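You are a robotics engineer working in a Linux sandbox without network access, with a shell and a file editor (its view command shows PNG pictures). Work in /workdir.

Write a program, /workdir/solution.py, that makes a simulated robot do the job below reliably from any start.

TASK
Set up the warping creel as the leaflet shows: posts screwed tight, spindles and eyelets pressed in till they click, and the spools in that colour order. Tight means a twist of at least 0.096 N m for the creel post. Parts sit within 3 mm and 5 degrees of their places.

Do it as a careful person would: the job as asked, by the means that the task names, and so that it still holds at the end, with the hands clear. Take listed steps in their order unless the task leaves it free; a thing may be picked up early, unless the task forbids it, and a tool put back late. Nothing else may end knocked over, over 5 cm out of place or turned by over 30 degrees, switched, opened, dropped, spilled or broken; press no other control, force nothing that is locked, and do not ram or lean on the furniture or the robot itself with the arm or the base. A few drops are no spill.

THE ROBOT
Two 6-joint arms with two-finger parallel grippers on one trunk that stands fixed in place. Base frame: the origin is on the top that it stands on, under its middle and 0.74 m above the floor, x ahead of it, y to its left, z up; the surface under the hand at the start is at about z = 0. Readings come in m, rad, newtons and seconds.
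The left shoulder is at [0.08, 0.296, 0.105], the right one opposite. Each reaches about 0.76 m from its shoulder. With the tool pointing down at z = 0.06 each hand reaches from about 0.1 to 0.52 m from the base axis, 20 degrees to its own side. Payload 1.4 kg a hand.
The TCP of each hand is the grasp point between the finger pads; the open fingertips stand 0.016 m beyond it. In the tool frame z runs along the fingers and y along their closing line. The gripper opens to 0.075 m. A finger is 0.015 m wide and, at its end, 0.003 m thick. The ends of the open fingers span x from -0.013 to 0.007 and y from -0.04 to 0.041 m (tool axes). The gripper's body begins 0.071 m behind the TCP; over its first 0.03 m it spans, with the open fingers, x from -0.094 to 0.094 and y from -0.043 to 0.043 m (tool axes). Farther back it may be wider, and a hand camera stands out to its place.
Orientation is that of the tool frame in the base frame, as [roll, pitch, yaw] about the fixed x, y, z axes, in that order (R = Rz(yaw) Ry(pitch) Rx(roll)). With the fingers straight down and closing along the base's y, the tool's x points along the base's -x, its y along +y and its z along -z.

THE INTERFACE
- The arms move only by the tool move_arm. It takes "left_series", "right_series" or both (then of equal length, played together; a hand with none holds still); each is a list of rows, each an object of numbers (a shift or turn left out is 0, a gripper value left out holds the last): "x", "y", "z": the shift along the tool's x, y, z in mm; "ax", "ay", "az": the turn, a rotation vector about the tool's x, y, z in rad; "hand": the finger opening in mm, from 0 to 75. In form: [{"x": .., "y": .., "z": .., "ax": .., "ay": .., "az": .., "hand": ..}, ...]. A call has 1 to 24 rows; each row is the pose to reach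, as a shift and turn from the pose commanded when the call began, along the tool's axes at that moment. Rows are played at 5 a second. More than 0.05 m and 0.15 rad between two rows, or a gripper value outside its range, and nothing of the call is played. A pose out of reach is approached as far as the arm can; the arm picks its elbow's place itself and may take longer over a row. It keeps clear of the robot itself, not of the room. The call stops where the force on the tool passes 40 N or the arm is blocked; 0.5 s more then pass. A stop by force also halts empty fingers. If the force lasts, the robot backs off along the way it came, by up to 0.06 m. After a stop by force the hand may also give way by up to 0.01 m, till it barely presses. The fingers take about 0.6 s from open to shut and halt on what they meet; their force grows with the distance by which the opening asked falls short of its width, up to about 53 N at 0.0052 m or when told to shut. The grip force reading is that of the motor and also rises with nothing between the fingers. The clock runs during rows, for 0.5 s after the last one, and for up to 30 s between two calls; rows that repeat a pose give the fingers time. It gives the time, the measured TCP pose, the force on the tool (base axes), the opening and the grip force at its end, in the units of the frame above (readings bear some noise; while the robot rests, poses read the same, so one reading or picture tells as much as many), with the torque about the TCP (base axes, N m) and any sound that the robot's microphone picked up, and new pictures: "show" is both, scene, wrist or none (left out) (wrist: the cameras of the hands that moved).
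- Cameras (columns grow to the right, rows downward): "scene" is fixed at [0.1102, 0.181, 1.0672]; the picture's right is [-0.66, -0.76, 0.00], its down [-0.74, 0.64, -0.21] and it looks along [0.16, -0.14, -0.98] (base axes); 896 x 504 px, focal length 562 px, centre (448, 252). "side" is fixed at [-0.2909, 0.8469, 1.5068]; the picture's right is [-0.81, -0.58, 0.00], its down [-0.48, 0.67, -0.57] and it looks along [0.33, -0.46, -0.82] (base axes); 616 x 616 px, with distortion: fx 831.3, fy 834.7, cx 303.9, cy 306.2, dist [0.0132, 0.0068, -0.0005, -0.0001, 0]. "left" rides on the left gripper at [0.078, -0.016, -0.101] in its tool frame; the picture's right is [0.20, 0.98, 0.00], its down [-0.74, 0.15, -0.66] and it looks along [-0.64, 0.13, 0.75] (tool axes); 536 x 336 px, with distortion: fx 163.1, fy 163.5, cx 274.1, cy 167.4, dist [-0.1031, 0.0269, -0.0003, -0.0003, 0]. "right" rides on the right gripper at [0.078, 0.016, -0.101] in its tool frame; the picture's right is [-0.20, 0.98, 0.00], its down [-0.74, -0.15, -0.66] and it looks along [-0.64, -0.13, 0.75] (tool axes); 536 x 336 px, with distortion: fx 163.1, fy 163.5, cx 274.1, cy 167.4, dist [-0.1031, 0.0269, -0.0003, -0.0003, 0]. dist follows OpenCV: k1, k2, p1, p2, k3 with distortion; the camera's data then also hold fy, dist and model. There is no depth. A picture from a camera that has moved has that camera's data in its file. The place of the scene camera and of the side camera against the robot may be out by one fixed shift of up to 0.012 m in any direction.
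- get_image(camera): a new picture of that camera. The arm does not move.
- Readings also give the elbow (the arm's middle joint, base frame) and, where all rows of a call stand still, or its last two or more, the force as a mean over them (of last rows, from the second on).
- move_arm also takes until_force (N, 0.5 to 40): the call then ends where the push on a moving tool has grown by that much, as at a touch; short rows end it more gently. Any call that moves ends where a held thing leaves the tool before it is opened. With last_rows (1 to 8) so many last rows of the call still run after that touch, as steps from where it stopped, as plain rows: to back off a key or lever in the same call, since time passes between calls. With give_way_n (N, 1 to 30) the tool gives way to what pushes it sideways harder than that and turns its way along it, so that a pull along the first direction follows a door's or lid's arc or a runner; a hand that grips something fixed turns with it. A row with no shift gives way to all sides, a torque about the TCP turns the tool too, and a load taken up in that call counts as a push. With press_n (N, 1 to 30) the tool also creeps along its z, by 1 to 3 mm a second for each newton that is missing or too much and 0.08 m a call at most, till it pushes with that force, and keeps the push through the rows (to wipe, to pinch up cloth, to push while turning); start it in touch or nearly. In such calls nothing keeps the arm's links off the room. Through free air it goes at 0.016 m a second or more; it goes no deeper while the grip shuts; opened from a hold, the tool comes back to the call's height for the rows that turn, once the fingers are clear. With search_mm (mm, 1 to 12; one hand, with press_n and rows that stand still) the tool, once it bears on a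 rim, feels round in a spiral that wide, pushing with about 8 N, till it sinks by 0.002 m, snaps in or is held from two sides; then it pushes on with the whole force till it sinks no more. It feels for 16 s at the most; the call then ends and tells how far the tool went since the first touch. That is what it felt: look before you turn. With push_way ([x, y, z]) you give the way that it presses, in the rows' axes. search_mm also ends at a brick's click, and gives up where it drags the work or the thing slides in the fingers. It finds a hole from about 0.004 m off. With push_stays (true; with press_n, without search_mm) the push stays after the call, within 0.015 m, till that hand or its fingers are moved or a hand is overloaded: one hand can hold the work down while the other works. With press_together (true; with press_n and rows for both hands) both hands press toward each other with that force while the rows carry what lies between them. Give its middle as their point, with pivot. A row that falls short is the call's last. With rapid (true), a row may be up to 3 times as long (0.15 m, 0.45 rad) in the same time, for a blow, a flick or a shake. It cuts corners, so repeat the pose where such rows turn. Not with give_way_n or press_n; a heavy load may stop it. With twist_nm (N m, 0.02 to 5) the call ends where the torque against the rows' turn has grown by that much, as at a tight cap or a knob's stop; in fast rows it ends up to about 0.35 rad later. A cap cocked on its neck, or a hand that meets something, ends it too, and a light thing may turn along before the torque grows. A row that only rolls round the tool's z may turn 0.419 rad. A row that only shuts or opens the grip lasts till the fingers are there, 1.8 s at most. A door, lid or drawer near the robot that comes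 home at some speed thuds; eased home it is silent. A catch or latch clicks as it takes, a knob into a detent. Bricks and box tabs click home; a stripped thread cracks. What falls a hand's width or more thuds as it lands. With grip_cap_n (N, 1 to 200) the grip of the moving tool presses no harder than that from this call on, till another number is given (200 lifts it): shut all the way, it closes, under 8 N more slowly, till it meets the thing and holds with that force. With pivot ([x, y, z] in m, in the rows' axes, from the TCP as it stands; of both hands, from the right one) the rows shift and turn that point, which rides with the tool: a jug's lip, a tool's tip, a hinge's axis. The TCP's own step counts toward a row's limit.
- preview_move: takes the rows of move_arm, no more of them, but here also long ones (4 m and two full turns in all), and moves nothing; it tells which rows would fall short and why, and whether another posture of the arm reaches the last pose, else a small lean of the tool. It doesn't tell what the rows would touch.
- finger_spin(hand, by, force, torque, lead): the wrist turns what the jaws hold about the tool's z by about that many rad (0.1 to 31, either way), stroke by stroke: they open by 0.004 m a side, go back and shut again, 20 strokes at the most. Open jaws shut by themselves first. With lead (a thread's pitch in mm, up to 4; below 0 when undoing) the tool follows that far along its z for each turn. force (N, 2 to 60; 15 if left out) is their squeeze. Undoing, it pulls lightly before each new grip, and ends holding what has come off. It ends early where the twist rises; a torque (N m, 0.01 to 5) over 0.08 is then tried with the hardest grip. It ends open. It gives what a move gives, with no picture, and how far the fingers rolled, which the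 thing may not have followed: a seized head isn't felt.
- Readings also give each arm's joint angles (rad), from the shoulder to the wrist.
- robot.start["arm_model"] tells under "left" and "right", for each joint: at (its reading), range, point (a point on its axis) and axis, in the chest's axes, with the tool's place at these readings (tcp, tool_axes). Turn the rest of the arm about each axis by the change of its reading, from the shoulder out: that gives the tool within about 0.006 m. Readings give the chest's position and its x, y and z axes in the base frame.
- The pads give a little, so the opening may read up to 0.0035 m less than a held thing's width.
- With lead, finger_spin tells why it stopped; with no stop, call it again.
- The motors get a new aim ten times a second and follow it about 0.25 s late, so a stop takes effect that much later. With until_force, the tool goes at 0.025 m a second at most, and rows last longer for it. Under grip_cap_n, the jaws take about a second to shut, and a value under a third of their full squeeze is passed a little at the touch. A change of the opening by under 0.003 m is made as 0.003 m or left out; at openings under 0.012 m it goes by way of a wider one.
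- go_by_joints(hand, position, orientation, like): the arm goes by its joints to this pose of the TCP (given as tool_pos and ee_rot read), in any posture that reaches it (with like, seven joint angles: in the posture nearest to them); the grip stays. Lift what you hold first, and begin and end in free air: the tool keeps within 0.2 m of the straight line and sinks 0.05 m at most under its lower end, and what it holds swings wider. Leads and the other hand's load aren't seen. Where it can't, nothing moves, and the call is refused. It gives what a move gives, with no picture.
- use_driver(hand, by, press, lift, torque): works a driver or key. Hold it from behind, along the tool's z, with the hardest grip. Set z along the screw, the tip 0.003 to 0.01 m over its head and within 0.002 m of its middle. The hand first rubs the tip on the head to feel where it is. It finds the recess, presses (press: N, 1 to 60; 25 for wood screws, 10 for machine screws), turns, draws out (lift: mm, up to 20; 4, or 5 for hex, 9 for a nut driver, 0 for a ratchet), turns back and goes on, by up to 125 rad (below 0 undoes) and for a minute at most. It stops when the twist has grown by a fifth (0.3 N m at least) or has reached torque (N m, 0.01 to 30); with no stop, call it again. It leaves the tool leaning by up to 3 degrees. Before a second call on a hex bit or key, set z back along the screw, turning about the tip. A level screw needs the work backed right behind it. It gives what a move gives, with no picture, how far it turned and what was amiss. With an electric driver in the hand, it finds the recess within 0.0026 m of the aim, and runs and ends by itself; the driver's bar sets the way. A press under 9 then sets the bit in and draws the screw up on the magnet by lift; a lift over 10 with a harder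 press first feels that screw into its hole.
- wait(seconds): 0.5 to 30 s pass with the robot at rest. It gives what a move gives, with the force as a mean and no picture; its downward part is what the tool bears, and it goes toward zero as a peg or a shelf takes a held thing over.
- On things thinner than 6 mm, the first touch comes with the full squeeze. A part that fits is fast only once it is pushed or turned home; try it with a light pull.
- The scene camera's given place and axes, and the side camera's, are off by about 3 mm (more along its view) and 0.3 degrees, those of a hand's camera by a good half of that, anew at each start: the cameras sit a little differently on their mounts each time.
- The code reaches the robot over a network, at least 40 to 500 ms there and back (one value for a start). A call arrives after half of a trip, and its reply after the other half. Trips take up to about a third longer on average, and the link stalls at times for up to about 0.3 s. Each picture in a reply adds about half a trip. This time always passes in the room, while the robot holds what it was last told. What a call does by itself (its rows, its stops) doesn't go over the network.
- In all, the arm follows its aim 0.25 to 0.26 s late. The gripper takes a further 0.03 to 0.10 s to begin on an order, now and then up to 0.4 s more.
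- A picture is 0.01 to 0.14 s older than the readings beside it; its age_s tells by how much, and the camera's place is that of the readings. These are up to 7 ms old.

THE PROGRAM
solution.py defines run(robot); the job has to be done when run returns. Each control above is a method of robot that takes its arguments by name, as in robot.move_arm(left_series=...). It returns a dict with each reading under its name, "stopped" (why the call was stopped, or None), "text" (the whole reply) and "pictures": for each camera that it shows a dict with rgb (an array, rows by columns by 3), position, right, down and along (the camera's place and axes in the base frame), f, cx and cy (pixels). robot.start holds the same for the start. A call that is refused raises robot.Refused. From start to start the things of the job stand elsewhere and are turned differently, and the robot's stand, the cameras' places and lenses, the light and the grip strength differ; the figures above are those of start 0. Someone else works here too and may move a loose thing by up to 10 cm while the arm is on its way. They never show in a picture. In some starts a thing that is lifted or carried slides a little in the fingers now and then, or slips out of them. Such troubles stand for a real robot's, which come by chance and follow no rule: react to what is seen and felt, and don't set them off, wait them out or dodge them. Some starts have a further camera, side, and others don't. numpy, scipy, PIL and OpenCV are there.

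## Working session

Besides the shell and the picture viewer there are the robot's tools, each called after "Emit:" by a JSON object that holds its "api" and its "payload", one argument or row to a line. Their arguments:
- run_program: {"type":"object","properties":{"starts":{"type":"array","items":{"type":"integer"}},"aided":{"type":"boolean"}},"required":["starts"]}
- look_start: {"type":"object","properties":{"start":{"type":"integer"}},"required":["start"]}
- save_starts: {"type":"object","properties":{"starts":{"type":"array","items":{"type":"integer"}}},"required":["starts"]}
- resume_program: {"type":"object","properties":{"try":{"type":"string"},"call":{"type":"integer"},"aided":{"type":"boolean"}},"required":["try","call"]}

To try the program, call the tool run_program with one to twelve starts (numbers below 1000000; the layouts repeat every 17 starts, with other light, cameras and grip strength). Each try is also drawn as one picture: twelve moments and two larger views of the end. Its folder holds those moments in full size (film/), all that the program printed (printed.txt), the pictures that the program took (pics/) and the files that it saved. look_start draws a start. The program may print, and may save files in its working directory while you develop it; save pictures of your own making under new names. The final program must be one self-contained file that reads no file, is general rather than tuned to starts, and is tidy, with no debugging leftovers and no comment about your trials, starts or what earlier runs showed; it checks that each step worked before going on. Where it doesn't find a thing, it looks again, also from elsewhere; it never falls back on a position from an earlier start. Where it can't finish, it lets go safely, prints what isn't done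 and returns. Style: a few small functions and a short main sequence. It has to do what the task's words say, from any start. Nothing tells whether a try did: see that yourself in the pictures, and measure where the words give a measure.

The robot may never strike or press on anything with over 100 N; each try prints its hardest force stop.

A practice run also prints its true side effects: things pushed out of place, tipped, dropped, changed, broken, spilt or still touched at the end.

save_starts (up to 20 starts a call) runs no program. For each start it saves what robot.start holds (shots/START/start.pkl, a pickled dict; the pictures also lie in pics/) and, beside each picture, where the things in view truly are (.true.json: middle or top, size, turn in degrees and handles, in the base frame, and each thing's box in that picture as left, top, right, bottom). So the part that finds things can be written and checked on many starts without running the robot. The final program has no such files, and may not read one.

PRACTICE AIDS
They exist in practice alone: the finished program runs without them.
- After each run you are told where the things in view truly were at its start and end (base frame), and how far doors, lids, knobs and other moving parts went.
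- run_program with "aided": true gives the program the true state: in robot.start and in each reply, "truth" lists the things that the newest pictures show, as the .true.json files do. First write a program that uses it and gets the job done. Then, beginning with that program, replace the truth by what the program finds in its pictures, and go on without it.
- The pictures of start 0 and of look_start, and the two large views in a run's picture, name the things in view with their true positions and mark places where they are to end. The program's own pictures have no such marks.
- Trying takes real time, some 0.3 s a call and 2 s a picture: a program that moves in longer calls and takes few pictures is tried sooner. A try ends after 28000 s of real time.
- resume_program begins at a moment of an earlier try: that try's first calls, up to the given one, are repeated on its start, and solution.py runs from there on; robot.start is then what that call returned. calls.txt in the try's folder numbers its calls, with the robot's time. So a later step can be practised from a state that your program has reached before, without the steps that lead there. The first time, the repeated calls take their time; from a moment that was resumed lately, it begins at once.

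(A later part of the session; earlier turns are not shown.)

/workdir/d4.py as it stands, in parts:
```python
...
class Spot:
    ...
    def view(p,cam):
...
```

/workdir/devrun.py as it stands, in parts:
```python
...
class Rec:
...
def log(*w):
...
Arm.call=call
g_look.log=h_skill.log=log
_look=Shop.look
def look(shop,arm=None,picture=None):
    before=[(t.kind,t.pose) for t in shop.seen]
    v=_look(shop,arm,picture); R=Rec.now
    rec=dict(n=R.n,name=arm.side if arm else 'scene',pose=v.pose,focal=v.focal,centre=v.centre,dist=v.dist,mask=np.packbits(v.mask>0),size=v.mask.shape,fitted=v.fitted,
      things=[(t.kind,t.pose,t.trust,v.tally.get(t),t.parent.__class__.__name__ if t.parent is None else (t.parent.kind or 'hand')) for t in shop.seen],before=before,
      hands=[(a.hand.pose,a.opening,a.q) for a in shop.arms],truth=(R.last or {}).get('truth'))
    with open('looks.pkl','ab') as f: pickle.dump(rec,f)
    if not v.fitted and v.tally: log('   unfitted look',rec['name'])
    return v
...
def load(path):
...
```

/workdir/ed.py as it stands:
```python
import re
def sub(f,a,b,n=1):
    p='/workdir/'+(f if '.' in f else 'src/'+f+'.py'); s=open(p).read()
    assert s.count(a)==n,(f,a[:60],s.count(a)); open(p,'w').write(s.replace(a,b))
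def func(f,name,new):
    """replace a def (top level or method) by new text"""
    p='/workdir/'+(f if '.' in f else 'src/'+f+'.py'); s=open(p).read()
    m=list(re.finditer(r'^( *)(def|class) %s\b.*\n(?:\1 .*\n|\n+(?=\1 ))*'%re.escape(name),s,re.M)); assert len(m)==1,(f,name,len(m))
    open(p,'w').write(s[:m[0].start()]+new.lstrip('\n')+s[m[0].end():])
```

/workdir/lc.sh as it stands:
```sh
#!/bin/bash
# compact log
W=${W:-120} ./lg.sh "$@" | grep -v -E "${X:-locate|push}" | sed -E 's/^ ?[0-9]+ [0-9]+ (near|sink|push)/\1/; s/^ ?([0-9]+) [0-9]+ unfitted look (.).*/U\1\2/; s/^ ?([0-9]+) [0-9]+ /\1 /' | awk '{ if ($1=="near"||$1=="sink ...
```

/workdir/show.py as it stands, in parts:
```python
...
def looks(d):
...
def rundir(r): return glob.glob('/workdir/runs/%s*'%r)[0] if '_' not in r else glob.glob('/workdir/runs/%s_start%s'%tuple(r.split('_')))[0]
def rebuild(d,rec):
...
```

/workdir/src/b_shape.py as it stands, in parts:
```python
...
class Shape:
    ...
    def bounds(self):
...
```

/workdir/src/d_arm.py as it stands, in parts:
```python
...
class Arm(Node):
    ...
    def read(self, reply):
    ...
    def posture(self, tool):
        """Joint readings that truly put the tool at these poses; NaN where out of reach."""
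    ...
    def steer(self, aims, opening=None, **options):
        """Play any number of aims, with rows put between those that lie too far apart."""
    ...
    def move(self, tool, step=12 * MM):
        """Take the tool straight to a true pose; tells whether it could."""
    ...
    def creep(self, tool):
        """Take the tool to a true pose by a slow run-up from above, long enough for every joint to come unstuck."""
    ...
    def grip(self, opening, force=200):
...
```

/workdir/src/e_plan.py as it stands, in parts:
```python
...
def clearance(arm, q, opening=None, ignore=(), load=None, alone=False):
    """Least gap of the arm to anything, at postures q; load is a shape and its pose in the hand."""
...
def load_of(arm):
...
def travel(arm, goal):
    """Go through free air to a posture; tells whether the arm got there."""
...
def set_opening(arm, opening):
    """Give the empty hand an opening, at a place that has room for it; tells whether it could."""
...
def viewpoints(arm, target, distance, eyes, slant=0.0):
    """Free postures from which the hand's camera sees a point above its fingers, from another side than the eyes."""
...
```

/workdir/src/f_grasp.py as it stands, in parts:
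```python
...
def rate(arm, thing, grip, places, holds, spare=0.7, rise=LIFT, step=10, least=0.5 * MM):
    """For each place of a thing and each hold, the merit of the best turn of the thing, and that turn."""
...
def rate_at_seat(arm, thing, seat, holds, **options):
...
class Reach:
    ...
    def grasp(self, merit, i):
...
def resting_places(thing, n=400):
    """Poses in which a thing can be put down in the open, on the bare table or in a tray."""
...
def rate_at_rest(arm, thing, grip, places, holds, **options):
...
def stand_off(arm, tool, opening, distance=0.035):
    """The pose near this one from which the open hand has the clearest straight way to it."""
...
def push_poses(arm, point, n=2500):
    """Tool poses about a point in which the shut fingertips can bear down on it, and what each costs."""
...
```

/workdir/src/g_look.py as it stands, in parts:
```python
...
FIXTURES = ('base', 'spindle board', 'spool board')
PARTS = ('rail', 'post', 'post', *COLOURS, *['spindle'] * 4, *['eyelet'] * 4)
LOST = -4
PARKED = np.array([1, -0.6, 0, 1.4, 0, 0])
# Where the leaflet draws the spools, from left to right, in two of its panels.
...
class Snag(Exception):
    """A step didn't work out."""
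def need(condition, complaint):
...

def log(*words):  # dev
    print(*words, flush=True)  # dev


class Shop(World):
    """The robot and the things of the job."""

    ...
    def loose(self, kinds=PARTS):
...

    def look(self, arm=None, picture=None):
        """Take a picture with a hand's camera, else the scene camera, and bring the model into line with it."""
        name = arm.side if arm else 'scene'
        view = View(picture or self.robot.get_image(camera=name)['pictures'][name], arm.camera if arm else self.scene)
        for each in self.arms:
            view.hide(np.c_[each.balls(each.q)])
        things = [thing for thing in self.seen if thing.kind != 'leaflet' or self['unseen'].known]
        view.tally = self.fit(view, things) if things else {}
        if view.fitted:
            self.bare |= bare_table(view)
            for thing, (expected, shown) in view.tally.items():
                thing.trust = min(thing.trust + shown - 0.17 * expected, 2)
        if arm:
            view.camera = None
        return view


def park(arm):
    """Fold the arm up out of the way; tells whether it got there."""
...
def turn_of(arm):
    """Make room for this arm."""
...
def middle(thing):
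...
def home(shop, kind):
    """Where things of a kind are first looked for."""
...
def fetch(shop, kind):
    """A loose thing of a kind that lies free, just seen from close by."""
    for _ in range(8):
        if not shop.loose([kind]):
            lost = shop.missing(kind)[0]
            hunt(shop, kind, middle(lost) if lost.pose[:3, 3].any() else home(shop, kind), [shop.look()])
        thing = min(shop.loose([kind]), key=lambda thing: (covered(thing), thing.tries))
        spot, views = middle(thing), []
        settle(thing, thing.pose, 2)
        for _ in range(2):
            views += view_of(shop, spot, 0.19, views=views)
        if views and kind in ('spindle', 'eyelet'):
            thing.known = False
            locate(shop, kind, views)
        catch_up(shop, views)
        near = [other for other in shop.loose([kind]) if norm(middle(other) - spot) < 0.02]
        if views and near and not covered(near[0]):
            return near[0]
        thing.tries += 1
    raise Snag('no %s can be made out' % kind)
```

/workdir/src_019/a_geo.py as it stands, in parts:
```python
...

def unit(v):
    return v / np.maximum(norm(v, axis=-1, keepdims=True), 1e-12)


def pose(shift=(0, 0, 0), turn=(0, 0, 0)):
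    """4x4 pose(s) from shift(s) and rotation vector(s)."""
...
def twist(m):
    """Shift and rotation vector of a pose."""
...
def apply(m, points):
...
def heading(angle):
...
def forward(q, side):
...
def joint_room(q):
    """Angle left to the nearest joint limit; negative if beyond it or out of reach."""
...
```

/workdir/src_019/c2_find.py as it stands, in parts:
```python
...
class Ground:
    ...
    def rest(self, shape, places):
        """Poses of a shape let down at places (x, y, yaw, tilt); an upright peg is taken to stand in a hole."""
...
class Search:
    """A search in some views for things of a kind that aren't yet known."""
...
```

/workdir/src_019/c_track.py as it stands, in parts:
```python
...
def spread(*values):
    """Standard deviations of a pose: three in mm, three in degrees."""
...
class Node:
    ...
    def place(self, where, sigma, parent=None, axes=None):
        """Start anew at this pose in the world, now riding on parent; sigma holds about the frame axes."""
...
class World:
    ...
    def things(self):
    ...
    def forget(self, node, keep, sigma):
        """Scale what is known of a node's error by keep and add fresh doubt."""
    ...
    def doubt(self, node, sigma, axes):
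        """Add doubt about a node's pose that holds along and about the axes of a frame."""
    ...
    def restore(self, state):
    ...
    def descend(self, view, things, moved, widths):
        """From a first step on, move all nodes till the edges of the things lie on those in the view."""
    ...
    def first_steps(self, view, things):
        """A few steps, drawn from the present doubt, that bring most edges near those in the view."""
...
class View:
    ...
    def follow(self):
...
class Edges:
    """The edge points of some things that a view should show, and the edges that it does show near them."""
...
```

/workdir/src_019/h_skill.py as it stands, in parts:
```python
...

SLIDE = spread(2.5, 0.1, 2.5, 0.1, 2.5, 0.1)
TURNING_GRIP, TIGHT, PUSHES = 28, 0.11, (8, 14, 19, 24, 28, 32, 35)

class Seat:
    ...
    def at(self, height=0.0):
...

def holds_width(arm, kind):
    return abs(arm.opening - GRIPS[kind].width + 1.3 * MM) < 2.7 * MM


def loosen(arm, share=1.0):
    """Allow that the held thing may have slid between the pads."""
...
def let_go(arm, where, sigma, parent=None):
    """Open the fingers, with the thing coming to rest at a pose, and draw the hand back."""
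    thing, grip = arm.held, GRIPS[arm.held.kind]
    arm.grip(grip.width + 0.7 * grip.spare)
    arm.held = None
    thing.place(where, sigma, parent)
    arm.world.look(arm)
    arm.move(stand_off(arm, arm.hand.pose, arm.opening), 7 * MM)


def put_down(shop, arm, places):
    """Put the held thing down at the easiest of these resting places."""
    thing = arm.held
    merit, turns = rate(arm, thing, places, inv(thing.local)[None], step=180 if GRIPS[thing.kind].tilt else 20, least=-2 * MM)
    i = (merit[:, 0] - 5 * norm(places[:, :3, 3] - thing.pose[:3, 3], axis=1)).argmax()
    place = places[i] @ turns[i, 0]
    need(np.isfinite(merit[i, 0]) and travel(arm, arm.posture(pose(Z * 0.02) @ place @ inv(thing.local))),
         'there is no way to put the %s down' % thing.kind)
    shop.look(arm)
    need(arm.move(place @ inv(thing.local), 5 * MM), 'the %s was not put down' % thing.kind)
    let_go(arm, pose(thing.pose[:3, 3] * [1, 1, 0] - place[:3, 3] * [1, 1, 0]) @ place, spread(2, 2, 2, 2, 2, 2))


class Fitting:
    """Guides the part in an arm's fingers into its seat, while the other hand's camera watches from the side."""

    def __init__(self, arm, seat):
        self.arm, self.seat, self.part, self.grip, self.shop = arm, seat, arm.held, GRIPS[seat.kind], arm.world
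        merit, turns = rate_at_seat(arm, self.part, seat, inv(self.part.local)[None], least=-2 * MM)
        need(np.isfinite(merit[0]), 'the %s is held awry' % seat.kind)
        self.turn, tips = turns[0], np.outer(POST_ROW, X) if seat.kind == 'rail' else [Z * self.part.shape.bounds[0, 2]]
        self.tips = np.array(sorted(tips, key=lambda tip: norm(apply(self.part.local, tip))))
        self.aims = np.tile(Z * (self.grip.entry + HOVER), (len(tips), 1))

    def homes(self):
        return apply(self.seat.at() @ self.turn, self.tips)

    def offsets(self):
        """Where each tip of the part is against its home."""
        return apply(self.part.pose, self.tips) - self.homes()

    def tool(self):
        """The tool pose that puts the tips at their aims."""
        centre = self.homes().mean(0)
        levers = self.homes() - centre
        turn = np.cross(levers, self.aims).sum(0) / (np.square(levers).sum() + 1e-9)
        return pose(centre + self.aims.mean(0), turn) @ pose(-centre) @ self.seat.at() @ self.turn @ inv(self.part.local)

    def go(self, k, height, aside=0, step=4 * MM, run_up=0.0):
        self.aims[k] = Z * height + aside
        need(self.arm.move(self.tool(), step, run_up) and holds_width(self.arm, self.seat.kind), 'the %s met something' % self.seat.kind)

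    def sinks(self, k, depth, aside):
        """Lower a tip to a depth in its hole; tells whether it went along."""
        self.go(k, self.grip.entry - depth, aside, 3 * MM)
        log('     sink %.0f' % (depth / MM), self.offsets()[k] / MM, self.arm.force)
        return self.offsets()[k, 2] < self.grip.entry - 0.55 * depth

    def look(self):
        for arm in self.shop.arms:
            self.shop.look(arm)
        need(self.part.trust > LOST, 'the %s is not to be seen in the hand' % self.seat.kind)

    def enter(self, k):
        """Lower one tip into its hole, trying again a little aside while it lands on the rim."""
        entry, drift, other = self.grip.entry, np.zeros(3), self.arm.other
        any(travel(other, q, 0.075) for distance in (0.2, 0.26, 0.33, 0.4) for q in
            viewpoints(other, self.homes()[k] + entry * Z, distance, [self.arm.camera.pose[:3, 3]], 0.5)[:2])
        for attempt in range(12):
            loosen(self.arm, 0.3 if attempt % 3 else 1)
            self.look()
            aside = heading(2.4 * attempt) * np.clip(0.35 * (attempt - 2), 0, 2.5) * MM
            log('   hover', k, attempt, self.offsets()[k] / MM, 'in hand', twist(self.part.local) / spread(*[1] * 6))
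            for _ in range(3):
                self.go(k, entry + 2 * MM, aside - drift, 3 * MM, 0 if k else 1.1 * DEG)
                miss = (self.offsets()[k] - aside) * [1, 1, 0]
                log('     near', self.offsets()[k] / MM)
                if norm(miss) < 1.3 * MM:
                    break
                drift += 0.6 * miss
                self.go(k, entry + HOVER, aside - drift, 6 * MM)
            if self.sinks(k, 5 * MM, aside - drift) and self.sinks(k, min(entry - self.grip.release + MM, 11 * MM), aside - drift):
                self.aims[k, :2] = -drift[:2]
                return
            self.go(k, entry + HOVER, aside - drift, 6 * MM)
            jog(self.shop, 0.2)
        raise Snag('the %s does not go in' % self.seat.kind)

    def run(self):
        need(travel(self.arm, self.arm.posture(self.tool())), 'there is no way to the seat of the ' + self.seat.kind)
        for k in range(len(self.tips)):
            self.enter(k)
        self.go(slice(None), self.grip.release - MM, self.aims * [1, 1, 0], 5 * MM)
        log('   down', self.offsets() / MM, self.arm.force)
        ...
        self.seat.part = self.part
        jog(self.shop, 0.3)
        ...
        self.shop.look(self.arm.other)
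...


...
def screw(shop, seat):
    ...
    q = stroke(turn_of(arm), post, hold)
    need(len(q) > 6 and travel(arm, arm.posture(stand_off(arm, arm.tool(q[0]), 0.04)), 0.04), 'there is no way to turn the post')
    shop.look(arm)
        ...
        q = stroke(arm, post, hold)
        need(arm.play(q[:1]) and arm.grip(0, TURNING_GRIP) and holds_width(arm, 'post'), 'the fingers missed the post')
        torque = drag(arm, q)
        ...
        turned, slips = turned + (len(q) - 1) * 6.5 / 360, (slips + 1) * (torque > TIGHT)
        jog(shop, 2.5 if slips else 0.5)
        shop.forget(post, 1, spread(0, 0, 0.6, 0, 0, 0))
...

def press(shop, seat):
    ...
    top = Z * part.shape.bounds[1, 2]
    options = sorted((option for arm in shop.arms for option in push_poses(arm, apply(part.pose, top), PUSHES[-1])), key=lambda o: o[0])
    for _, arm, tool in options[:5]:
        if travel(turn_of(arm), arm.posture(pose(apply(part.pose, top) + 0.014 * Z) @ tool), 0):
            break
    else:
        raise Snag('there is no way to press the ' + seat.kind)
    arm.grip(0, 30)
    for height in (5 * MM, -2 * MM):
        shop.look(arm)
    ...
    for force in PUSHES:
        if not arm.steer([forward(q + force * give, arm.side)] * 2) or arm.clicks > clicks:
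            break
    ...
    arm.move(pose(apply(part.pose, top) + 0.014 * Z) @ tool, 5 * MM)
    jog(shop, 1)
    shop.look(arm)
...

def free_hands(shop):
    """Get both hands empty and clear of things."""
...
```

```bash
cd /workdir; cat > p2.py <<'EOF'
from ed import *
func('c_track','fit','''
    def attempt(self, view, things):
        """The tally of the best fit that some first steps lead to, and the state that it would leave."""
        before, steps, tries = self.state(), self.first_steps(view, things), []
        for step in [np.zeros(len(self.cov))] + steps:
            tries.append((self.descend(view, things, step, (6, 3, 1.5, 0.7) if steps else (3, 1.5, 0.7)), self.state()))
            self.restore(before)
        view.follow()
        return max(tries, key=lambda one: one[0].sum(0) @ [-0.2, 1])

    def fit(self, view, things, suspect=None):
        """Bring the model into line with a view, if it can be; gives for each thing its outline expected and shown.

        Things that the view doesn't show where they should be are given to suspect, which may add doubt for a second try."""
        before = self.state()
        tally, after = self.attempt(view, things)
        astray = tally @ [-0.3, 1] < -2
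        if suspect and any([suspect(thing) for thing in itertools.compress(things, astray)]):
            second = self.attempt(view, things)
            if (second[0] - tally).sum(0) @ [-0.2, 1] > 5 and (second[0][astray] @ [-0.35, 1]).max() > 2:
                log('   rescued', [(t.kind, a, b) for t, a, b in zip(things, tally, second[0]) if a @ [-0.3, 1] < -2])
                tally, after = second
        view.fitted = np.maximum(tally @ [-0.3, 1], -2).sum() > 3
        self.restore(after if view.fitted else before)
        view.follow()
        return dict(zip(things, tally))
''')
sub('g_look','''def log(*words):  # dev
    print(*words, flush=True)  # dev


''','')
sub('a_geo','''def unit(v):''','''def log(*words):  # dev
    log.out(*words)  # dev
log.out = print  # dev


def unit(v):''')
sub('devrun.py',"g_look.log=h_skill.log=log","import a_geo; a_geo.log.out=log")
sub('g_look',"self.fit(view, things) if things else {}","self.fit(view, things, self.suspect) if things else {}")
sub('g_look','''    def look(self, arm=None''','''    def suspect(self, thing):
        """Allow that a fixture has been pushed or a held thing has slid a long way; tells whether the thing is such."""
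        if thing.kind in FIXTURES:
            self.forget(thing, 1, spread(10, 10, 0, 0, 0, 2.5))
        holders = [arm for arm in self.arms if arm.held is thing]
        for arm in holders:
            self.forget(arm.hand, 1, 4 * HAND_DOUBT)
            self.doubt(thing, 3 * SLIDE, arm.hand.pose)
        return thing.kind in FIXTURES or bool(holders)

    def look(self, arm=None''')
sub('g_look',"LOST = -4\n","LOST, SLIDE = -4, spread(2.5, 0.1, 2.5, 0.1, 2.5, 0.1)\n")
sub('g_look',"if views and kind in ('spindle', 'eyelet'):","if views and (kind in ('spindle', 'eyelet') or thing.pose[2, 2] < 0.9):")
sub('h_skill',"""SLIDE = spread(2.5, 0.1, 2.5, 0.1, 2.5, 0.1)
TURNING_GRIP""","""NEAR = 5 * MM
TURNING_GRIP""")
func('h_skill','holds_width','''
def has_hold(arm, grip):
    """Whether the fingers stand as far apart as they do with this grip."""
    return abs(arm.opening - grip.width + 1.3 * MM) < 2.7 * MM
''')
func('h_skill','jog','''
def jog(fixture, size):
    """Allow that a fixture may have been pushed by about size mm."""
    fixture.world.forget(fixture, 1, size * spread(1, 1, 0, 0, 0, 0.3))
''')
func('h_skill','take','''
def reach_for(shop, thing, grasp):
    """Put the open fingers round a thing, drawing back for another try if they come to rest beside the mark."""
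    arm, drift = turn_of(grasp.arm), np.zeros(3)
    start = stand_off(arm, thing.pose @ grasp.turn @ grasp.hold, grasp.opening)
    need(set_opening(arm, grasp.opening) and travel(arm, arm.posture(start)), 'there is no way to the ' + thing.kind)
    for attempt in range(3):
        shop.look(arm)
        need(min(other.trust for other in shop.loose()) > LOST, 'things have moved')
        mark = thing.pose @ grasp.turn @ grasp.hold
        need(arm.move(pose(-drift) @ mark, 7 * MM), 'the hand stopped short of the ' + thing.kind)
        miss = (arm.hand.pose - mark)[:3, 3]
        log('   reached', miss / MM, arm.force)
        if norm(miss) < (3.5 + attempt) * MM and miss[2] < 3.5 * MM:
            return
        drift = np.clip(drift + 0.6 * miss, -4 * MM, 4 * MM)
        arm.move(start)
    raise Snag('the fingers do not get round the ' + thing.kind)


def take(shop, thing, grasp):
    """Pick a thing up and lift it clear."""
    arm, thing.grip = grasp.arm, grasp.grip
    reach_for(shop, thing, grasp)
    arm.grip(0, grasp.grip.force)
    hand = arm.hand.pose
    miss = twist(inv(hand) @ thing.pose @ grasp.turn @ grasp.hold)
    log('   gripped %.1f' % (arm.opening / MM), miss / spread(*[1] * 6))
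    for kind in FIXTURES[1:]:
        jog(shop[kind], 0.3)
    need(has_hold(arm, thing.grip), 'the fingers missed the ' + thing.kind)
    thing.place(hand @ pose(miss[:3] * (X + Z), miss[3:] * Y) @ inv(grasp.hold), spread(1.2, 0.4, 1.2, 0.5, 3, 0.5), arm.hand, hand)
    arm.held = thing
    need(arm.move(pose(Z * LIFT) @ hand, 5 * MM) and has_hold(arm, thing.grip), 'the %s did not come up' % thing.kind)
    shop.look(arm)
''')
sub('h_skill',"""    thing, grip = arm.held, GRIPS[arm.held.kind]
    arm.grip(grip.width + 0.7 * grip.spare)""","""    thing = arm.held
    arm.grip(thing.grip.width + 0.7 * thing.grip.spare)""")
sub('h_skill',"merit, turns = rate(arm, thing, places, inv(thing.local)[None], step=180 if GRIPS[thing.kind].tilt else 20, least=-2 * MM)",
 "merit, turns = rate_at_rest(arm, thing, thing.grip, places, inv(thing.local)[None], least=-2 * MM)")
func('h_skill','Fitting','''
class Fitting:
    """Guides the part in an arm's fingers into its seat, while the other hand's camera watches from the side."""

    def __init__(self, arm, seat):
        self.arm, self.seat, self.part, self.grip, self.shop = arm, seat, arm.held, arm.held.grip, arm.world
        merit, turns = rate_at_seat(arm, self.part, seat, inv(self.part.local)[None], least=-2 * MM)
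        need(np.isfinite(merit[0]), 'the %s is held awry' % seat.kind)
        self.turn, tips = turns[0], np.outer(POST_ROW, X) if seat.kind == 'rail' else [Z * self.part.shape.bounds[0, 2]]
        self.tips = np.array(sorted(tips, key=lambda tip: norm(apply(self.part.local, tip))))
        self.aims = np.tile(Z * (self.grip.entry + HOVER), (len(tips), 1))
        self.misses = [[] for _ in tips]

    def homes(self):
        return apply(self.seat.at() @ self.turn, self.tips)

    def offsets(self):
        """Where each tip of the part is against its home."""
        return apply(self.part.pose, self.tips) - self.homes()

    def drifts(self):
        """How far each tip is wont to end beside its aim."""
        return np.array([sum(misses, np.zeros(3)) / (len(misses) + 0.5) for misses in self.misses])

    def tool(self):
        """The tool pose that puts the tips at their aims."""
        centre, aims = self.homes().mean(0), self.aims - self.drifts()
        levers = self.homes() - centre
        turn = np.cross(levers, aims).sum(0) / (np.square(levers).sum() + 1e-9)
        return pose(centre + aims.mean(0), turn) @ pose(-centre) @ self.seat.at() @ self.turn @ inv(self.part.local)

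    def check(self, moved):
        need(moved and has_hold(self.arm, self.grip), 'the %s met something' % self.seat.kind)

    def go(self, k, height, step):
        self.aims[k, 2] = height
        self.check(self.arm.move(self.tool(), step))

    def look(self, share):
        loosen(self.arm, share)
        for arm in self.shop.arms:
            self.shop.look(arm)
        need(self.part.trust > LOST, 'the %s is not to be seen in the hand' % self.seat.kind)

    def approach(self, k, aside):
        """Bring a tip to a point just over its hole."""
        self.aims[k] = Z * (self.grip.entry + NEAR) + aside
        for _ in range(4):
            if norm((self.offsets() - self.aims)[k] * [1, 1, 0.3]) < 1.2 * MM:
                return
            self.check(self.arm.move(self.tool(), 3 * MM) if k else self.arm.creep(self.tool()))
            log('     near', self.offsets()[k] / MM)
            self.misses[k].append((self.offsets() - self.aims + self.drifts())[k].clip(-5 * MM, 5 * MM))

    def sinks(self, k):
        """Lower a tip into its hole; tells whether it went along, by the arm's readings and then by the pictures."""
        for depth in (5 * MM, min(self.grip.entry - self.grip.release + MM, 11 * MM)):
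            self.go(k, self.grip.entry - depth, 3 * MM)
            log('     sink %.0f' % (depth / MM), self.offsets()[k] / MM, self.arm.force)
            if self.offsets()[k, 2] > self.grip.entry - 0.55 * depth:
                return False
        self.look(0.3)
        log('     seen', self.offsets()[k] / MM)
        return self.offsets()[k, 2] < self.grip.entry - 0.5 * depth and norm(self.offsets()[k, :2]) < 4 * MM

    def enter(self, k):
        """Get one tip into its hole, trying again a little aside while it lands on the rim."""
        entry, other = self.grip.entry, self.arm.other
        any(travel(other, q) for distance in (0.2, 0.26, 0.33, 0.4) for q in
            viewpoints(other, self.homes()[k] + entry * Z, distance, [self.arm.camera.pose[:3, 3]], 0.5)[:2])
        for attempt in range(13):
            self.look(0.3 if attempt % 3 else 1)
            log('   hover', k, attempt, self.offsets()[k] / MM, 'in hand', twist(self.part.local) / spread(*[1] * 6))
            self.approach(k, heading(2.4 * attempt) * np.clip(0.35 * (attempt - 3), 0, 2.5) * MM)
            if attempt:
                if self.sinks(k):
                    return
                self.go(k, entry + HOVER, 6 * MM)
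                jog(self.shop.base, 0.2)
        raise Snag('the %s does not go in' % self.seat.kind)

    def run(self):
        need(any(travel(self.arm, self.arm.posture(pose(Z * more) @ self.tool())) for more in (0.01, 0)),
             'there is no way to the seat of the ' + self.seat.kind)
        for k in range(len(self.tips)):
            self.enter(k)
        if self.offsets()[:, 2].max() > self.grip.release + 0.02:
            park(self.arm.other)
        self.go(slice(None), self.grip.release - MM, 5 * MM)
        log('   down', self.offsets().ravel() / MM, self.arm.force)
        need((self.offsets()[:, 2] < self.grip.release + 5 * MM).all(), 'the %s sticks' % self.seat.kind)
        self.seat.part = self.part
        jog(self.shop.base, 0.3)
        let_go(self.arm, self.seat.at(self.grip.release - MM), spread(0.3, 0.3, 2, 0.5, 0.5, 0), self.seat.on.part)
        self.shop.look(self.arm.other)
        log('   seated', twist(inv(self.seat.at()) @ self.part.pose) / spread(*[1] * 6), self.part.trust)
        need(self.part.trust > LOST, 'the %s did not stay in its seat' % self.seat.kind)
''')
sub('h_skill',"need(len(q) > 6 and travel(arm, arm.posture(stand_off(arm, arm.tool(q[0]), 0.04)), 0.04), 'there is no way to turn the post')",
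"""need(len(q) > 6 and set_opening(arm, 0.04) and travel(arm, arm.posture(stand_off(arm, arm.tool(q[0]), 0.04))),
         'there is no way to turn the post')""")
sub('h_skill',"holds_width(arm, 'post')","has_hold(arm, post.grip)")
sub('h_skill',"jog(shop, 2.5 if","jog(shop.base, 2.5 if")
sub('h_skill',"jog(shop, 1)","jog(shop.base, 1)")
sub('h_skill',"push_poses(arm, apply(part.pose, top), PUSHES[-1])","push_poses(arm, apply(part.pose, top))")
sub('h_skill',"if travel(turn_of(arm), arm.posture(pose(apply(part.pose, top) + 0.014 * Z) @ tool), 0):","if set_opening(turn_of(arm), 0) and travel(arm, arm.posture(pose(apply(part.pose, top) + 0.014 * Z) @ tool)):")
sub('h_skill',"""press the ' + seat.kind)
    arm.grip(0, 30)
""","""press the ' + seat.kind)
""")
sub('h_skill',"if not arm.steer([forward(q + force * give, arm.side)] * 2) or","if not arm.steer([forward(np.clip(q + force * give, LOW + 0.003, HIGH - 0.003), arm.side)] * 2) or")
func('h_skill','free_hands','''
def lift_out(arm):
    """Raise the held thing straight up till it is clear of everything, or as far as the arm can."""
    tools = pose(Z * np.arange(0.02, 0.125, 0.01)[:, None]) @ arm.hand.pose
    tools = tools[np.cumprod(joint_room(arm.posture(tools)) > 0.01) > 0]
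    if len(tools):
        arm.move(tools[np.minimum(clearance(arm, arm.posture(tools), load=load_of(arm), alone=True), 0.02).argmax()], 5 * MM)


def free_hands(shop):
    """Get both hands empty and clear of things."""
    for arm in shop.arms:
        thing = arm.held
        if thing and has_hold(arm, thing.grip):
            lift_out(turn_of(arm))
            put_down(shop, arm, resting_places(thing))
        elif thing:
            thing.place(thing.pose, np.zeros(6))
            arm.held, thing.trust = None, 2 * LOST
        if clearance(arm, arm.q[None]) < 0.01:
            arm.grip(min(arm.opening + 0.008, 0.075))
            arm.move(stand_off(arm, arm.hand.pose, arm.opening), 7 * MM)
''')
# record the state before each look
sub('devrun.py',"""    before=[(t.kind,t.pose) for t in shop.seen]
""","""    before=[(t.kind,t.pose) for t in shop.seen]; snap(shop,Rec.now.n+(picture is None))
""")
sub('devrun.py',"_look=Shop.look","""import zlib,io
class Slim(pickle.Pickler):
    def persistent_id(s,o):
        if isinstance(o,Shape): return ('shape',[k for k,v in SHAPES.items() if v is o][0])
        if isinstance(o,Rec): return ('rec',)
        if isinstance(o,dict) and 'text' in o: return ('reply',o.get('text'))
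        if isinstance(o,np.ndarray) and o.ndim==2 and o.shape[0]==o.shape[1]>100 and o.dtype==float: return ('cov',o.astype(np.float32))
def snap(shop,n):
    os.makedirs('st',exist_ok=True); b=io.BytesIO(); Slim(b).dump(shop); open('st/%d.z'%n,'wb').write(zlib.compress(b.getvalue(),1))
_look=Shop.look""")
EOF
PYTHONPATH=. python p2.py; grep -n "holds_width\|jog(shop," src/*.py; cat > st.py <<'EOF'
"""load the state before look n of a run, with its picture"""
import sys,pickle,zlib,io; sys.path[:0]=['/workdir','/workdir/src']
from show import *
from h_skill import *
np.set_printoptions(precision=1,suppress=True,linewidth=170)
class U(pickle.Unpickler):
    def persistent_load(s,p): return SHAPES[p[1]] if p[0]=='shape' else p[1].astype(float) if p[0]=='cov' else dict(text=p[1]) if p[0]=='reply' else None
def state(d,n): return U(io.BytesIO(zlib.decompress(open('%s/st/%d.z'%(d,n),'rb').read()))).load()
def picture(rec): return dict(rgb=cv2.imread(rec['file'])[...,::-1].copy(),f=rec['focal'][0],fy=rec['focal'][1],cx=rec['centre'][0]+.5,cy=rec['centre'][1]+.5,dist=rec['dist'])
def relook(s,rec): return s.look(None if rec['name']=='scene' else s.arms[rec['name']=='right'],picture(rec))
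EOF
./lc.sh 019_34 130 420 | cut -c1-200 | grep -v stroke | head -60
```

```text
 | near [3.1 4.1 8.4] | sink 5 [-4.6 -3.2 8.7] [4.2 -3.9 6.8]
135 hover 0 1 [-5.1 -0.7 13.2] in hand [46.8 0.6 110.6 0.1 -154.7 0.3] | near [-4.1 -5.7 8.5] | near [-4.8 -3.7 7.6] | near [6.0 2.9 7.6] | sink 5 [-0.9 1.6 8.0] [4.8 -3.6 7.0]
145 hover 0 2 [-3.2 4.9 16.8] in hand [49.4 0.5 108.7 0.1 -153.3 0.3] | near [-4.3 -2.0 8.5] | near [4.5 4.7 8.3] | near [2.2 0.7 10.5] | sink 5 [-4.1 -1.6 10.3] [3.7 -3.7 7.3]
155 hover 0 3 [-5.3 1.8 17.8] in hand [52.1 0.5 106.5 0.1 -151.7 0.3] | near [-4.7 -4.4 10.5] | near [5.3 4.7 10.4] | near [1.5 1.3 10.5] | sink 5 [-3.7 -2.3 10.4] [2.8 -3.1 6.3] | U165r
165 hover 0 4 [-4.6 -0.5 17.5] in hand [52.9 0.5 106.0 0.1 -151.3 0.3] | near [2.5 -1.0 10.7] | near [-3.1 2.2 10.6] | near [1.2 -0.6 10.4] | sink 5 [-6.7 -4.3 10.1] [6.0 -6.6 8.7] | U175r
175 hover 0 5 [-8.2 0.3 16.3] in hand [54.5 0.6 104.9 0.1 -150.7 0.3] | near [-10.2 -4.5 10.2] | near [5.9 1.4 10.1] | near [2.2 1.7 10.0] | sink 5 [-2.5 -2.5 9.5] [3.9 -3.7 7.1] | U185r
185 hover 0 6 [-4.0 1.6 16.3] in hand [58.2 0.6 102.9 0.1 -149.1 0.4] | near [-4.8 -3.4 9.8] | near [0.7 3.4 9.7] | near [2.4 1.0 9.9] | sink 5 [-3.2 -0.3 9.6] [3.6 -4.0 7.0] | U195r
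195 hover 0 7 [-4.4 1.8 16.9] in hand [59.0 0.6 102.1 0.1 -149.0 0.4] | near [-2.6 1.8 9.9] | near [3.9 1.0 9.7] | near [-1.5 -5.8 9.6] | sink 5 [-5.1 -4.3 9.4] [3.4 -3.7 6.3] | U205r
205 hover 0 8 [-6.0 -1.4 17.6] in hand [60.3 0.7 101.2 0.1 -148.6 0.4] | near [-8.1 -2.6 9.5] | near [5.4 5.3 9.3] | near [7.2 1.3 9.3] | sink 5 [-0.6 -5.1 9.2] [4.2 -5.4 6.9] | U215r
215 hover 0 9 [-4.2 1.6 17.3] in hand [64.4 0.8 98.8 0.2 -146.7 0.5] | near [-0.1 -1.3 8.8] | near [0.3 -1.4 8.1] | near [-8.9 -2.7 8.1] | sink 5 [-3.8 2.7 7.4] [0.5 -0.8 3.3] | U225r
225 hover 0 10 [-5.1 7.3 16.0] in hand [66.6 0.9 97.5 0.2 -145.7 0.5] | near [-5.0 3.7 7.7] | near [3.7 -2.6 7.5] | near [6.6 -0.4 7.5] | sink 5 [-1.5 -5.9 7.5] [3.8 -4.0 6.3] | U235r
235 hover 0 11 [-2.8 -0.9 16.3] in hand [69.1 1.0 95.8 0.2 -144.5 0.6] | near [-5.7 -4.7 7.1] | near [4.1 4.4 6.7] | near [1.6 4.1 6.5] | sink 5 [-1.7 1.9 6.0] [4.4 -3.6 6.2] | sink 8 [0.1 -1.8 5.5] [
244 down [[0 -2.3 5.0]] [3.8 -2.2 4.5] | U248r
248 seated [-0.1 0 1.3 0.0 -0.2 0] -4.412824512037386
248 SNAG the post did not stay in its seat
250 lost post -8
257 lost spindle -4.997226590969193
262 post [371.0 -157.5 32.5] right merit 5.2 [-10.2 0.0 131.1 0.0 85.0 0.0] 
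267 gripped 18.0 [0.9 9.2 -5.4 -2.0 -0.3 -0.8]
269 SNAG the post is held awry
283 post [222.4 22.6 29.2] left merit 15.9 [-5.7 0.0 116.5 0.0 85.0 0.0] 
288 gripped 18.8 [1.0 -0.4 1.4 0 0.2 0.2]
290 SNAG the post is held awry
301 post [222.8 40.2 30.6] left merit 16.0 [-6.0 0.0 117.0 0.0 90.0 0.0] 
305 gripped 18.8 [0.5 -0.1 0.9 0.0 -0.1 0]
312 hover 0 0 [-0.8 -0.3 19.2] in hand [114.9 0.5 4.4 0.3 -88.5 0.3] | near [3.6 -1.5 17.4] | near [1.0 -1.0 17.6] | near [0.3 -0.9 17.5] | sink 5 [2.8 -4.1 16.6] [0.3 -0.6 -0.4]
321 hover 0 1 [-2.3 1.0 18.3] in hand [114.6 0.6 4.4 0.4 -88.2 0.3] | near [-1.4 -2.5 17.8] | near [1.8 2.1 17.9] | near [-0.2 -1.2 17.7] | sink 5 [1.3 -2.7 16.0] [1.6 1.0 3.4]
330 hover 0 2 [-1.7 -0.1 18.6] in hand [114.5 0.7 4.7 0.4 -88.0 0.4] | near [-2.4 -1.7 17.8] | near [-1.2 -0.9 17.9] | near [2.1 2.2 18.1] | sink 5 [0.2 -1.8 12.5] [0.2 1.2 1.4]
340 hover 0 3 [-0.5 -1.4 14.4] in hand [112.9 0.7 9.3 0.4 -88.8 0.3] | near [0.4 -1.3 14.4] | near [-3.6 -0.6 13.9] | near [-3.3 -0.4 13.7] | sink 5 [-1.8 -4.1 13.9] [-3.3 1.1 3.2]
350 hover 0 4 [-2.5 -1.5 14.6] in hand [112.9 0.6 10.0 0.4 -89.0 0.3] | near [-2.7 -2.5 13.7] | near [-1.7 -1.5 14.1] | near [-2.5 -1.0 14.1] | sink 5 [-1.8 -4.4 13.6] [-2.8 -0.3 3.8]
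360 hover 0 5 [-2.7 -1.7 14.5] in hand [112.9 0.8 10.6 0.4 -89.3 0.4] | near [-2.0 -1.9 14.0] | near [-1.5 -2.3 13.9] | near [-1.7 -2.5 13.9] | sink 5 [-0.8 -4.3 13.9] [-2.5 -0.3 4.2] | U370r
370 hover 0 6 [-2.9 -1.3 15.3] in hand [112.3 0.8 10.5 0.4 -89.2 0.4] | near [-1.5 -2.0 14.6] | near [-3.4 -0.2 14.5] | near [-2.8 -1.0 14.5] | sink 5 [-0.4 -2.9 14.7] [-1.6 -5.6 4.2] | U380r
380 hover 0 7 [-2.1 1.2 14.9] in hand [111.9 0.9 10.7 0.5 -89.2 0.4] | near [-0.2 0.1 14.7] | near [1.4 0.8 14.9] | near [1.5 0.6 15.0] | sink 5 [3.8 -2.0 14.9] [-2.0 1.8 4.9] | U390r
390 hover 0 8 [1.3 2.4 15.1] in hand [112.6 0.8 9.6 0.4 -88.7 0.4] | near [1.1 0.9 14.3] | sink 5 [1.8 -2.9 14.0] [-3.6 -0.5 3.7] | U395r
395 hover 0 9 [-0.6 1.0 15.2] in hand [112.2 1.0 9.6 0.5 -88.7 0.4] | near [0.7 0.0 14.7] | near [-0.6 1.8 14.7] | near [0.2 2.6 14.4] | sink 5 [0.9 0.4 14.5] [-0.7 -0.7 4.2] | U405r
405 hover 0 10 [-1.7 4.6 14.0] in hand [113.2 0.9 9.3 0.4 -88.6 0.4] | near [2.2 1.8 14.2] | near [1.7 0.6 14.0] | near [4.2 0.6 13.8] | sink 5 [5.3 -2.6 13.8] [-2.0 3.1 4.1] | U415r
415 hover 0 11 [1.8 0.7 14.4] in hand [112.9 0.9 9.4 0.4 -88.7 0.4] | near [1.9 -0.4 14.2] | near [-2.3 0.2 14.0] | near [-2.7 0 14.1]
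```

```bash
cd /workdir; export OMP_NUM_THREADS=1; cat > t3.py <<'EOF'
from st import *
d=rundir('019_34'); L=looks(d)
for pair in ((259,262),(280,283),(298,301)):
    R=[r for r in L if pair[0]-3<=r['n']<=pair[1] and r['name']!='scene'][-2:]
    print([ (r['n'],r['name']) for r in R])
    w,v=rebuild(d,R[-1]); V=[v,rebuild(d,R[0])[1]]
    w.bare=np.ones(GRID.shape[:2],bool); w.rng=np.random.default_rng(1)
    P=[t for t in w.things if t.kind=='post' and t.pose[2,2]<.9][0]; P.known=False
    print(' was',middle(P)/MM,P.pose[:3,2]*100)
    for rep in range(3):
        s=Search(w,V,'post'); m=s.merit(s.places,.7); poses=s.ground.rest(s.shape,s.places)
        print('  ',[ (apply(poses[i],Z*.075)/MM,np.round(poses[i][:3,2]*100),round(m[i],1)) for i in np.argsort(-m)[:3]])
    print(' true',[(u['centre'],u['yaw'],u['tilt']) for u in R[-1]['truth'] if u['name']=='creel post'])
EOF
python t3.py
```

```text
[(260, 'right'), (262, 'right')]
 was [ 370.6 -156.6   32.7] [ 41.4 -88.9 -19.4]
   [(array([ 372.1, -159.2,   31.9]), array([ 41., -89., -19.]), np.float64(17.8)), (array([ 378.6, -174.8,   30.5]), array([-40.,  90.,  17.]), np.float64(14.1)), (array([ 365.1, -142.9,   34.3]), array([-39.,  91.,  13.]), np.float64(13.9))]
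   [(array([ 379.2, -175.2,   29. ]), array([-40.,  91.,  15.]), np.float64(15.2)), (array([ 369.3, -154. ,   34.3]), array([-40.,  91.,  13.]), np.float64(14.8)), (array([ 378.6, -175. ,   31.1]), array([ 41., -90., -17.]), np.float64(14.4))]
   [(array([ 371.9, -160.1,   32.7]), array([ 42., -89., -20.]), np.float64(18.0)), (array([ 379.1, -175.2,   29.9]), array([-41.,  90.,  16.]), np.float64(15.9)), (array([ 370. , -154.7,   33.4]), array([-39.,  91.,  14.]), np.float64(15.7))]
 true [([0.343, 0.193, 0.109], -91.0, 0), ([0.361, -0.16, 0.032], -164.0, 101)]
[(281, 'left'), (283, 'left')]
 was [223.4  22.6  29.4] [-98.3   0.2 -18.2]
   [(array([234.7,  22. ,  28.3]), array([98., -1., 22.]), np.float64(24.4)), (array([233. ,  22.8,  33.2]), array([-99.,   3., -15.]), np.float64(22.0)), (array([202.6,  22.8,  23.4]), array([-98.,   1., -18.]), np.float64(18.5))]
   [(array([222.6,  23. ,  29.9]), array([-96.,  -1., -28.]), np.float64(26.1)), (array([235. ,  23.1,  33.1]), array([95.,  2., 31.]), np.float64(21.9)), (array([204.1,  23.4,  25.3]), array([99., -1., 15.]), np.float64(16.5))]
   [(array([235.3,  22.9,  30.2]), array([-98.,   0., -19.]), np.float64(24.0)), (array([227.6,  23.3,  31.3]), array([98., -1., 18.]), np.float64(23.0)), (array([203.9,  23.2,  28.1]), array([99., -1., 12.]), np.float64(15.1))]
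 true [([0.343, 0.193, 0.109], -91.0, 0), ([0.213, 0.022, 0.027], 81.0, 104)]
[(299, 'left'), (301, 'left')]
 was [223.7  40.5  30.8] [-92.  -36.7 -13.9]
   [(array([236. ,  45.1,  31.4]), array([-92., -35., -17.]), np.float64(25.8)), (array([235.6,  44.8,  31.4]), array([89., 36., 29.]), np.float64(25.0)), (array([263.4,  56. ,  37. ]), array([-91., -36., -19.]), np.float64(16.7))]
   [(array([236.1,  45.3,  30.2]), array([-91., -36., -19.]), np.float64(26.6)), (array([233.4,  44.7,  32.1]), array([88., 37., 30.]), np.float64(24.9)), (array([268. ,  58. ,  36.3]), array([91., 36., 22.]), np.float64(13.8))]
   [(array([235.7,  44.9,  29.2]), array([-91., -37., -20.]), np.float64(26.8)), (array([233.2,  43.7,  29.4]), array([91., 36., 20.]), np.float64(23.7)), (array([231.2,  46. ,  38.5]), array([-82., -40., -40.]), np.float64(15.6))]
 true [([0.343, 0.193, 0.109], -91.0, 0), ([0.219, 0.041, 0.027], 101.0, 104)]
```

```bash
cd /workdir; export OMP_NUM_THREADS=1; python show.py 019_34 260 262 281 283 299 301 -c 2 -k 1.4
```

```text
260 right True bas:42/69 spi:52/69 spo:117/152 rai:39/57 pos:14/24 pos:33/47 red:7/17 yel:8/21 whi:18/32 spi:22/33 spi:4/13
262 right True bas:36/81 spi:31/52 spo:30/37 lab:17/20 rai:12/28 pos:10/22 pos:16/31 blu:23/37 red:21/33 whi:24/48 spi:5/10
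281 left True bas:75/114 spi:13/22 lab:12/13 rai:6/15 pos:5/8 pos:31/60 spi:9/20 spi:4/8
283 left True bas:57/99 spi:64/103 spo:24/47 lab:16/18 rai:49/65 pos:0/5 pos:25/59 blu:12/31 red:14/30 whi:19/43 spi:25/43 spi:5/40
299 left True bas:47/89 spi:12/21 spo:92/121 lab:19/23 pos:30/65 yel:8/13 whi:5/10 spi:24/40 spi:5/37
301 left True bas:56/92 spo:48/70 lab:22/26 pos:22/62 red:5/12 yel:7/11
```

View /workdir/v/m.png

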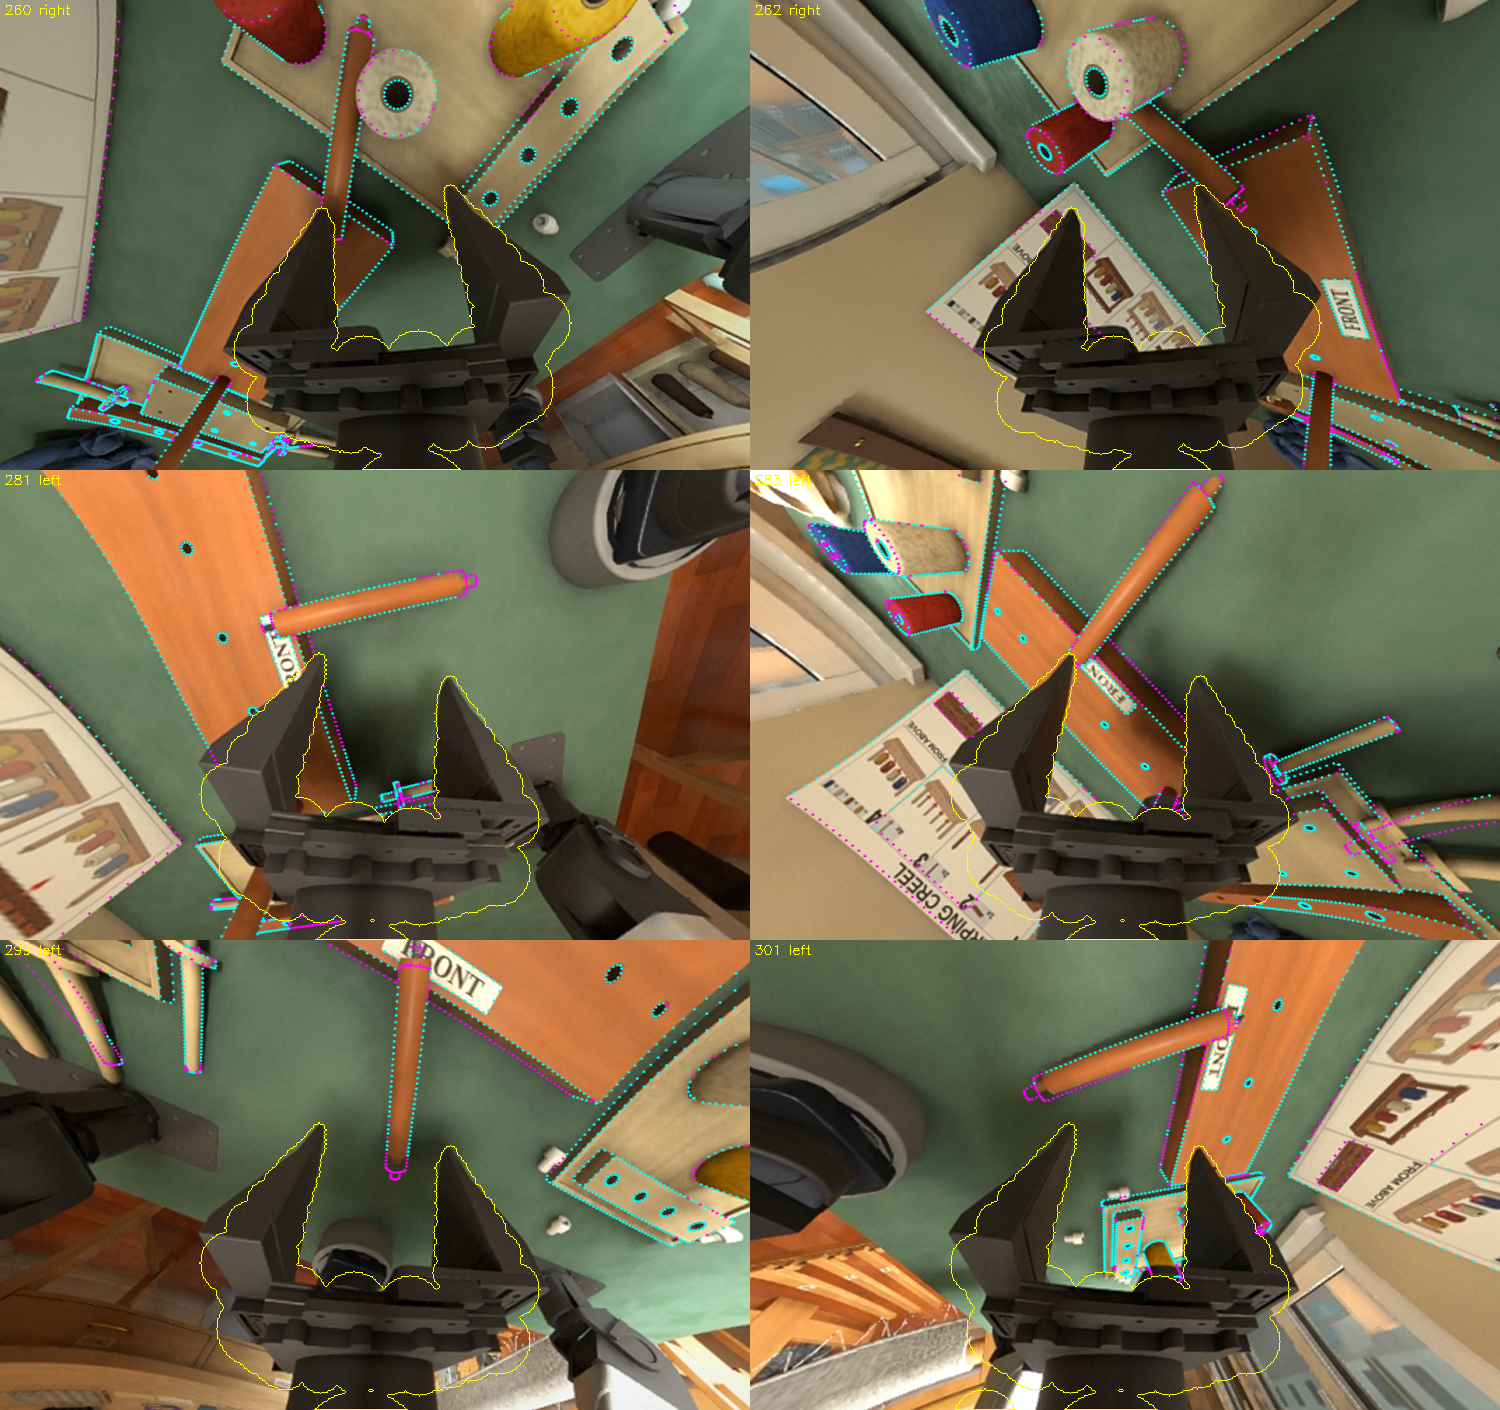

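```bash
cd /workdir; export OMP_NUM_THREADS=1; cat > t3.py <<'EOF'
from st import *
d=rundir('019_34'); L=looks(d)
for pair in ((259,262),(280,283),(298,301),(310,312),(338,340),(358,360)):
    R=[r for r in L if pair[0]-3<=r['n']<=pair[1] and r['name']!='scene'][-2:]
    print([ (r['n'],r['name']) for r in R])
    w,v=rebuild(d,R[-1]); V=[v,rebuild(d,R[0])[1]]
    P=[t for t,r in zip(w.things,R[-1]['things']) if t.kind=='post' and r[4]!='base'][0]; s=P.local
    U=min([u for u in R[-1]['truth'] if u['name']=='creel post'],key=lambda u:norm(u['centre']-middle(P))); print(' true shift',apply(inv(s),U['centre'])/MM-[0,0,75])
    for flip in (0,1):
        o=[]
        for z in range(-16,17,1):
            P.local=s@pose(Z*z*MM)@pose(Z*.15*flip,X*np.pi*flip)
            o.append(sum(Edges(w,v,[P]).tally()[0]@[-.2,1] for v in V))
        print('  ',flip,' '.join('%.0f'%x for x in o),'best',np.argmax(o)-16)
EOF
python t3.py
```

```text
[(260, 'right'), (262, 'right')]
 true shift [  0.9 -10.2  -0.8]
   0 25 26 25 25 26 26 26 26 27 27 27 27 27 29 28 29 30 32 34 35 31 30 29 28 28 29 27 26 27 28 27 25 26 best 3
   1 25 25 26 26 26 26 26 27 27 26 27 29 27 28 28 31 31 34 30 32 29 27 28 30 28 26 26 28 26 26 26 27 26 best 1
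[(281, 'left'), (283, 'left')]
 true shift [ 0.5  0.6 10.6]
   0 26 25 25 27 27 27 27 28 28 27 29 31 32 32 32 34 34 33 29 28 28 26 27 27 28 27 26 26 26 24 24 25 26 best 0
   1 26 27 27 26 26 28 27 26 27 29 30 31 32 33 33 33 29 28 28 26 26 25 27 27 27 27 27 24 25 24 26 25 25 best -2
[(299, 'left'), (301, 'left')]
 true shift [ 3.2 -2.2  4.7]
   0 31 31 32 31 31 31 31 32 32 32 32 33 32 28 28 28 26 26 26 26 25 26 24 25 24 23 23 24 23 23 23 23 23 best -5
   1 32 32 32 31 31 32 32 33 32 31 31 28 28 28 27 26 26 26 26 25 26 26 24 23 23 23 23 23 23 23 23 22 21 best -9
[(311, 'left'), (312, 'right')]
 true shift [-6.1 -8.1 -8.2]
   0 7 7 9 7 9 8 8 7 6 6 7 6 6 5 7 6 5 5 7 7 6 5 6 5 5 5 6 6 6 6 6 6 6 best -12
   1 8 7 9 9 9 7 7 6 6 5 5 6 7 6 5 5 7 7 6 5 7 6 6 6 6 5 6 6 6 7 6 6 6 best -14
[(339, 'left'), (340, 'right')]
 true shift [ -7.5  -8.3 -10.4]
   0 24 24 25 26 26 27 30 30 27 25 25 25 25 23 24 24 23 21 23 23 22 20 21 21 22 21 22 22 22 21 21 22 22 best -9
   1 24 25 25 25 26 29 27 26 26 24 24 21 22 24 23 22 23 22 22 20 21 22 23 22 21 22 22 21 22 22 22 21 21 best -11
[(359, 'left'), (360, 'right')]
 true shift [ -7.1  -8.8 -10.5]
   0 24 23 24 25 25 25 27 29 28 23 24 24 23 22 21 22 23 21 21 21 21 20 20 20 21 21 21 20 21 20 22 21 21 best -9
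   1 22 25 25 24 24 25 26 25 26 24 22 21 20 22 22 22 22 21 21 20 20 20 21 21 21 21 22 20 21 20 21 20 22 best -8
```

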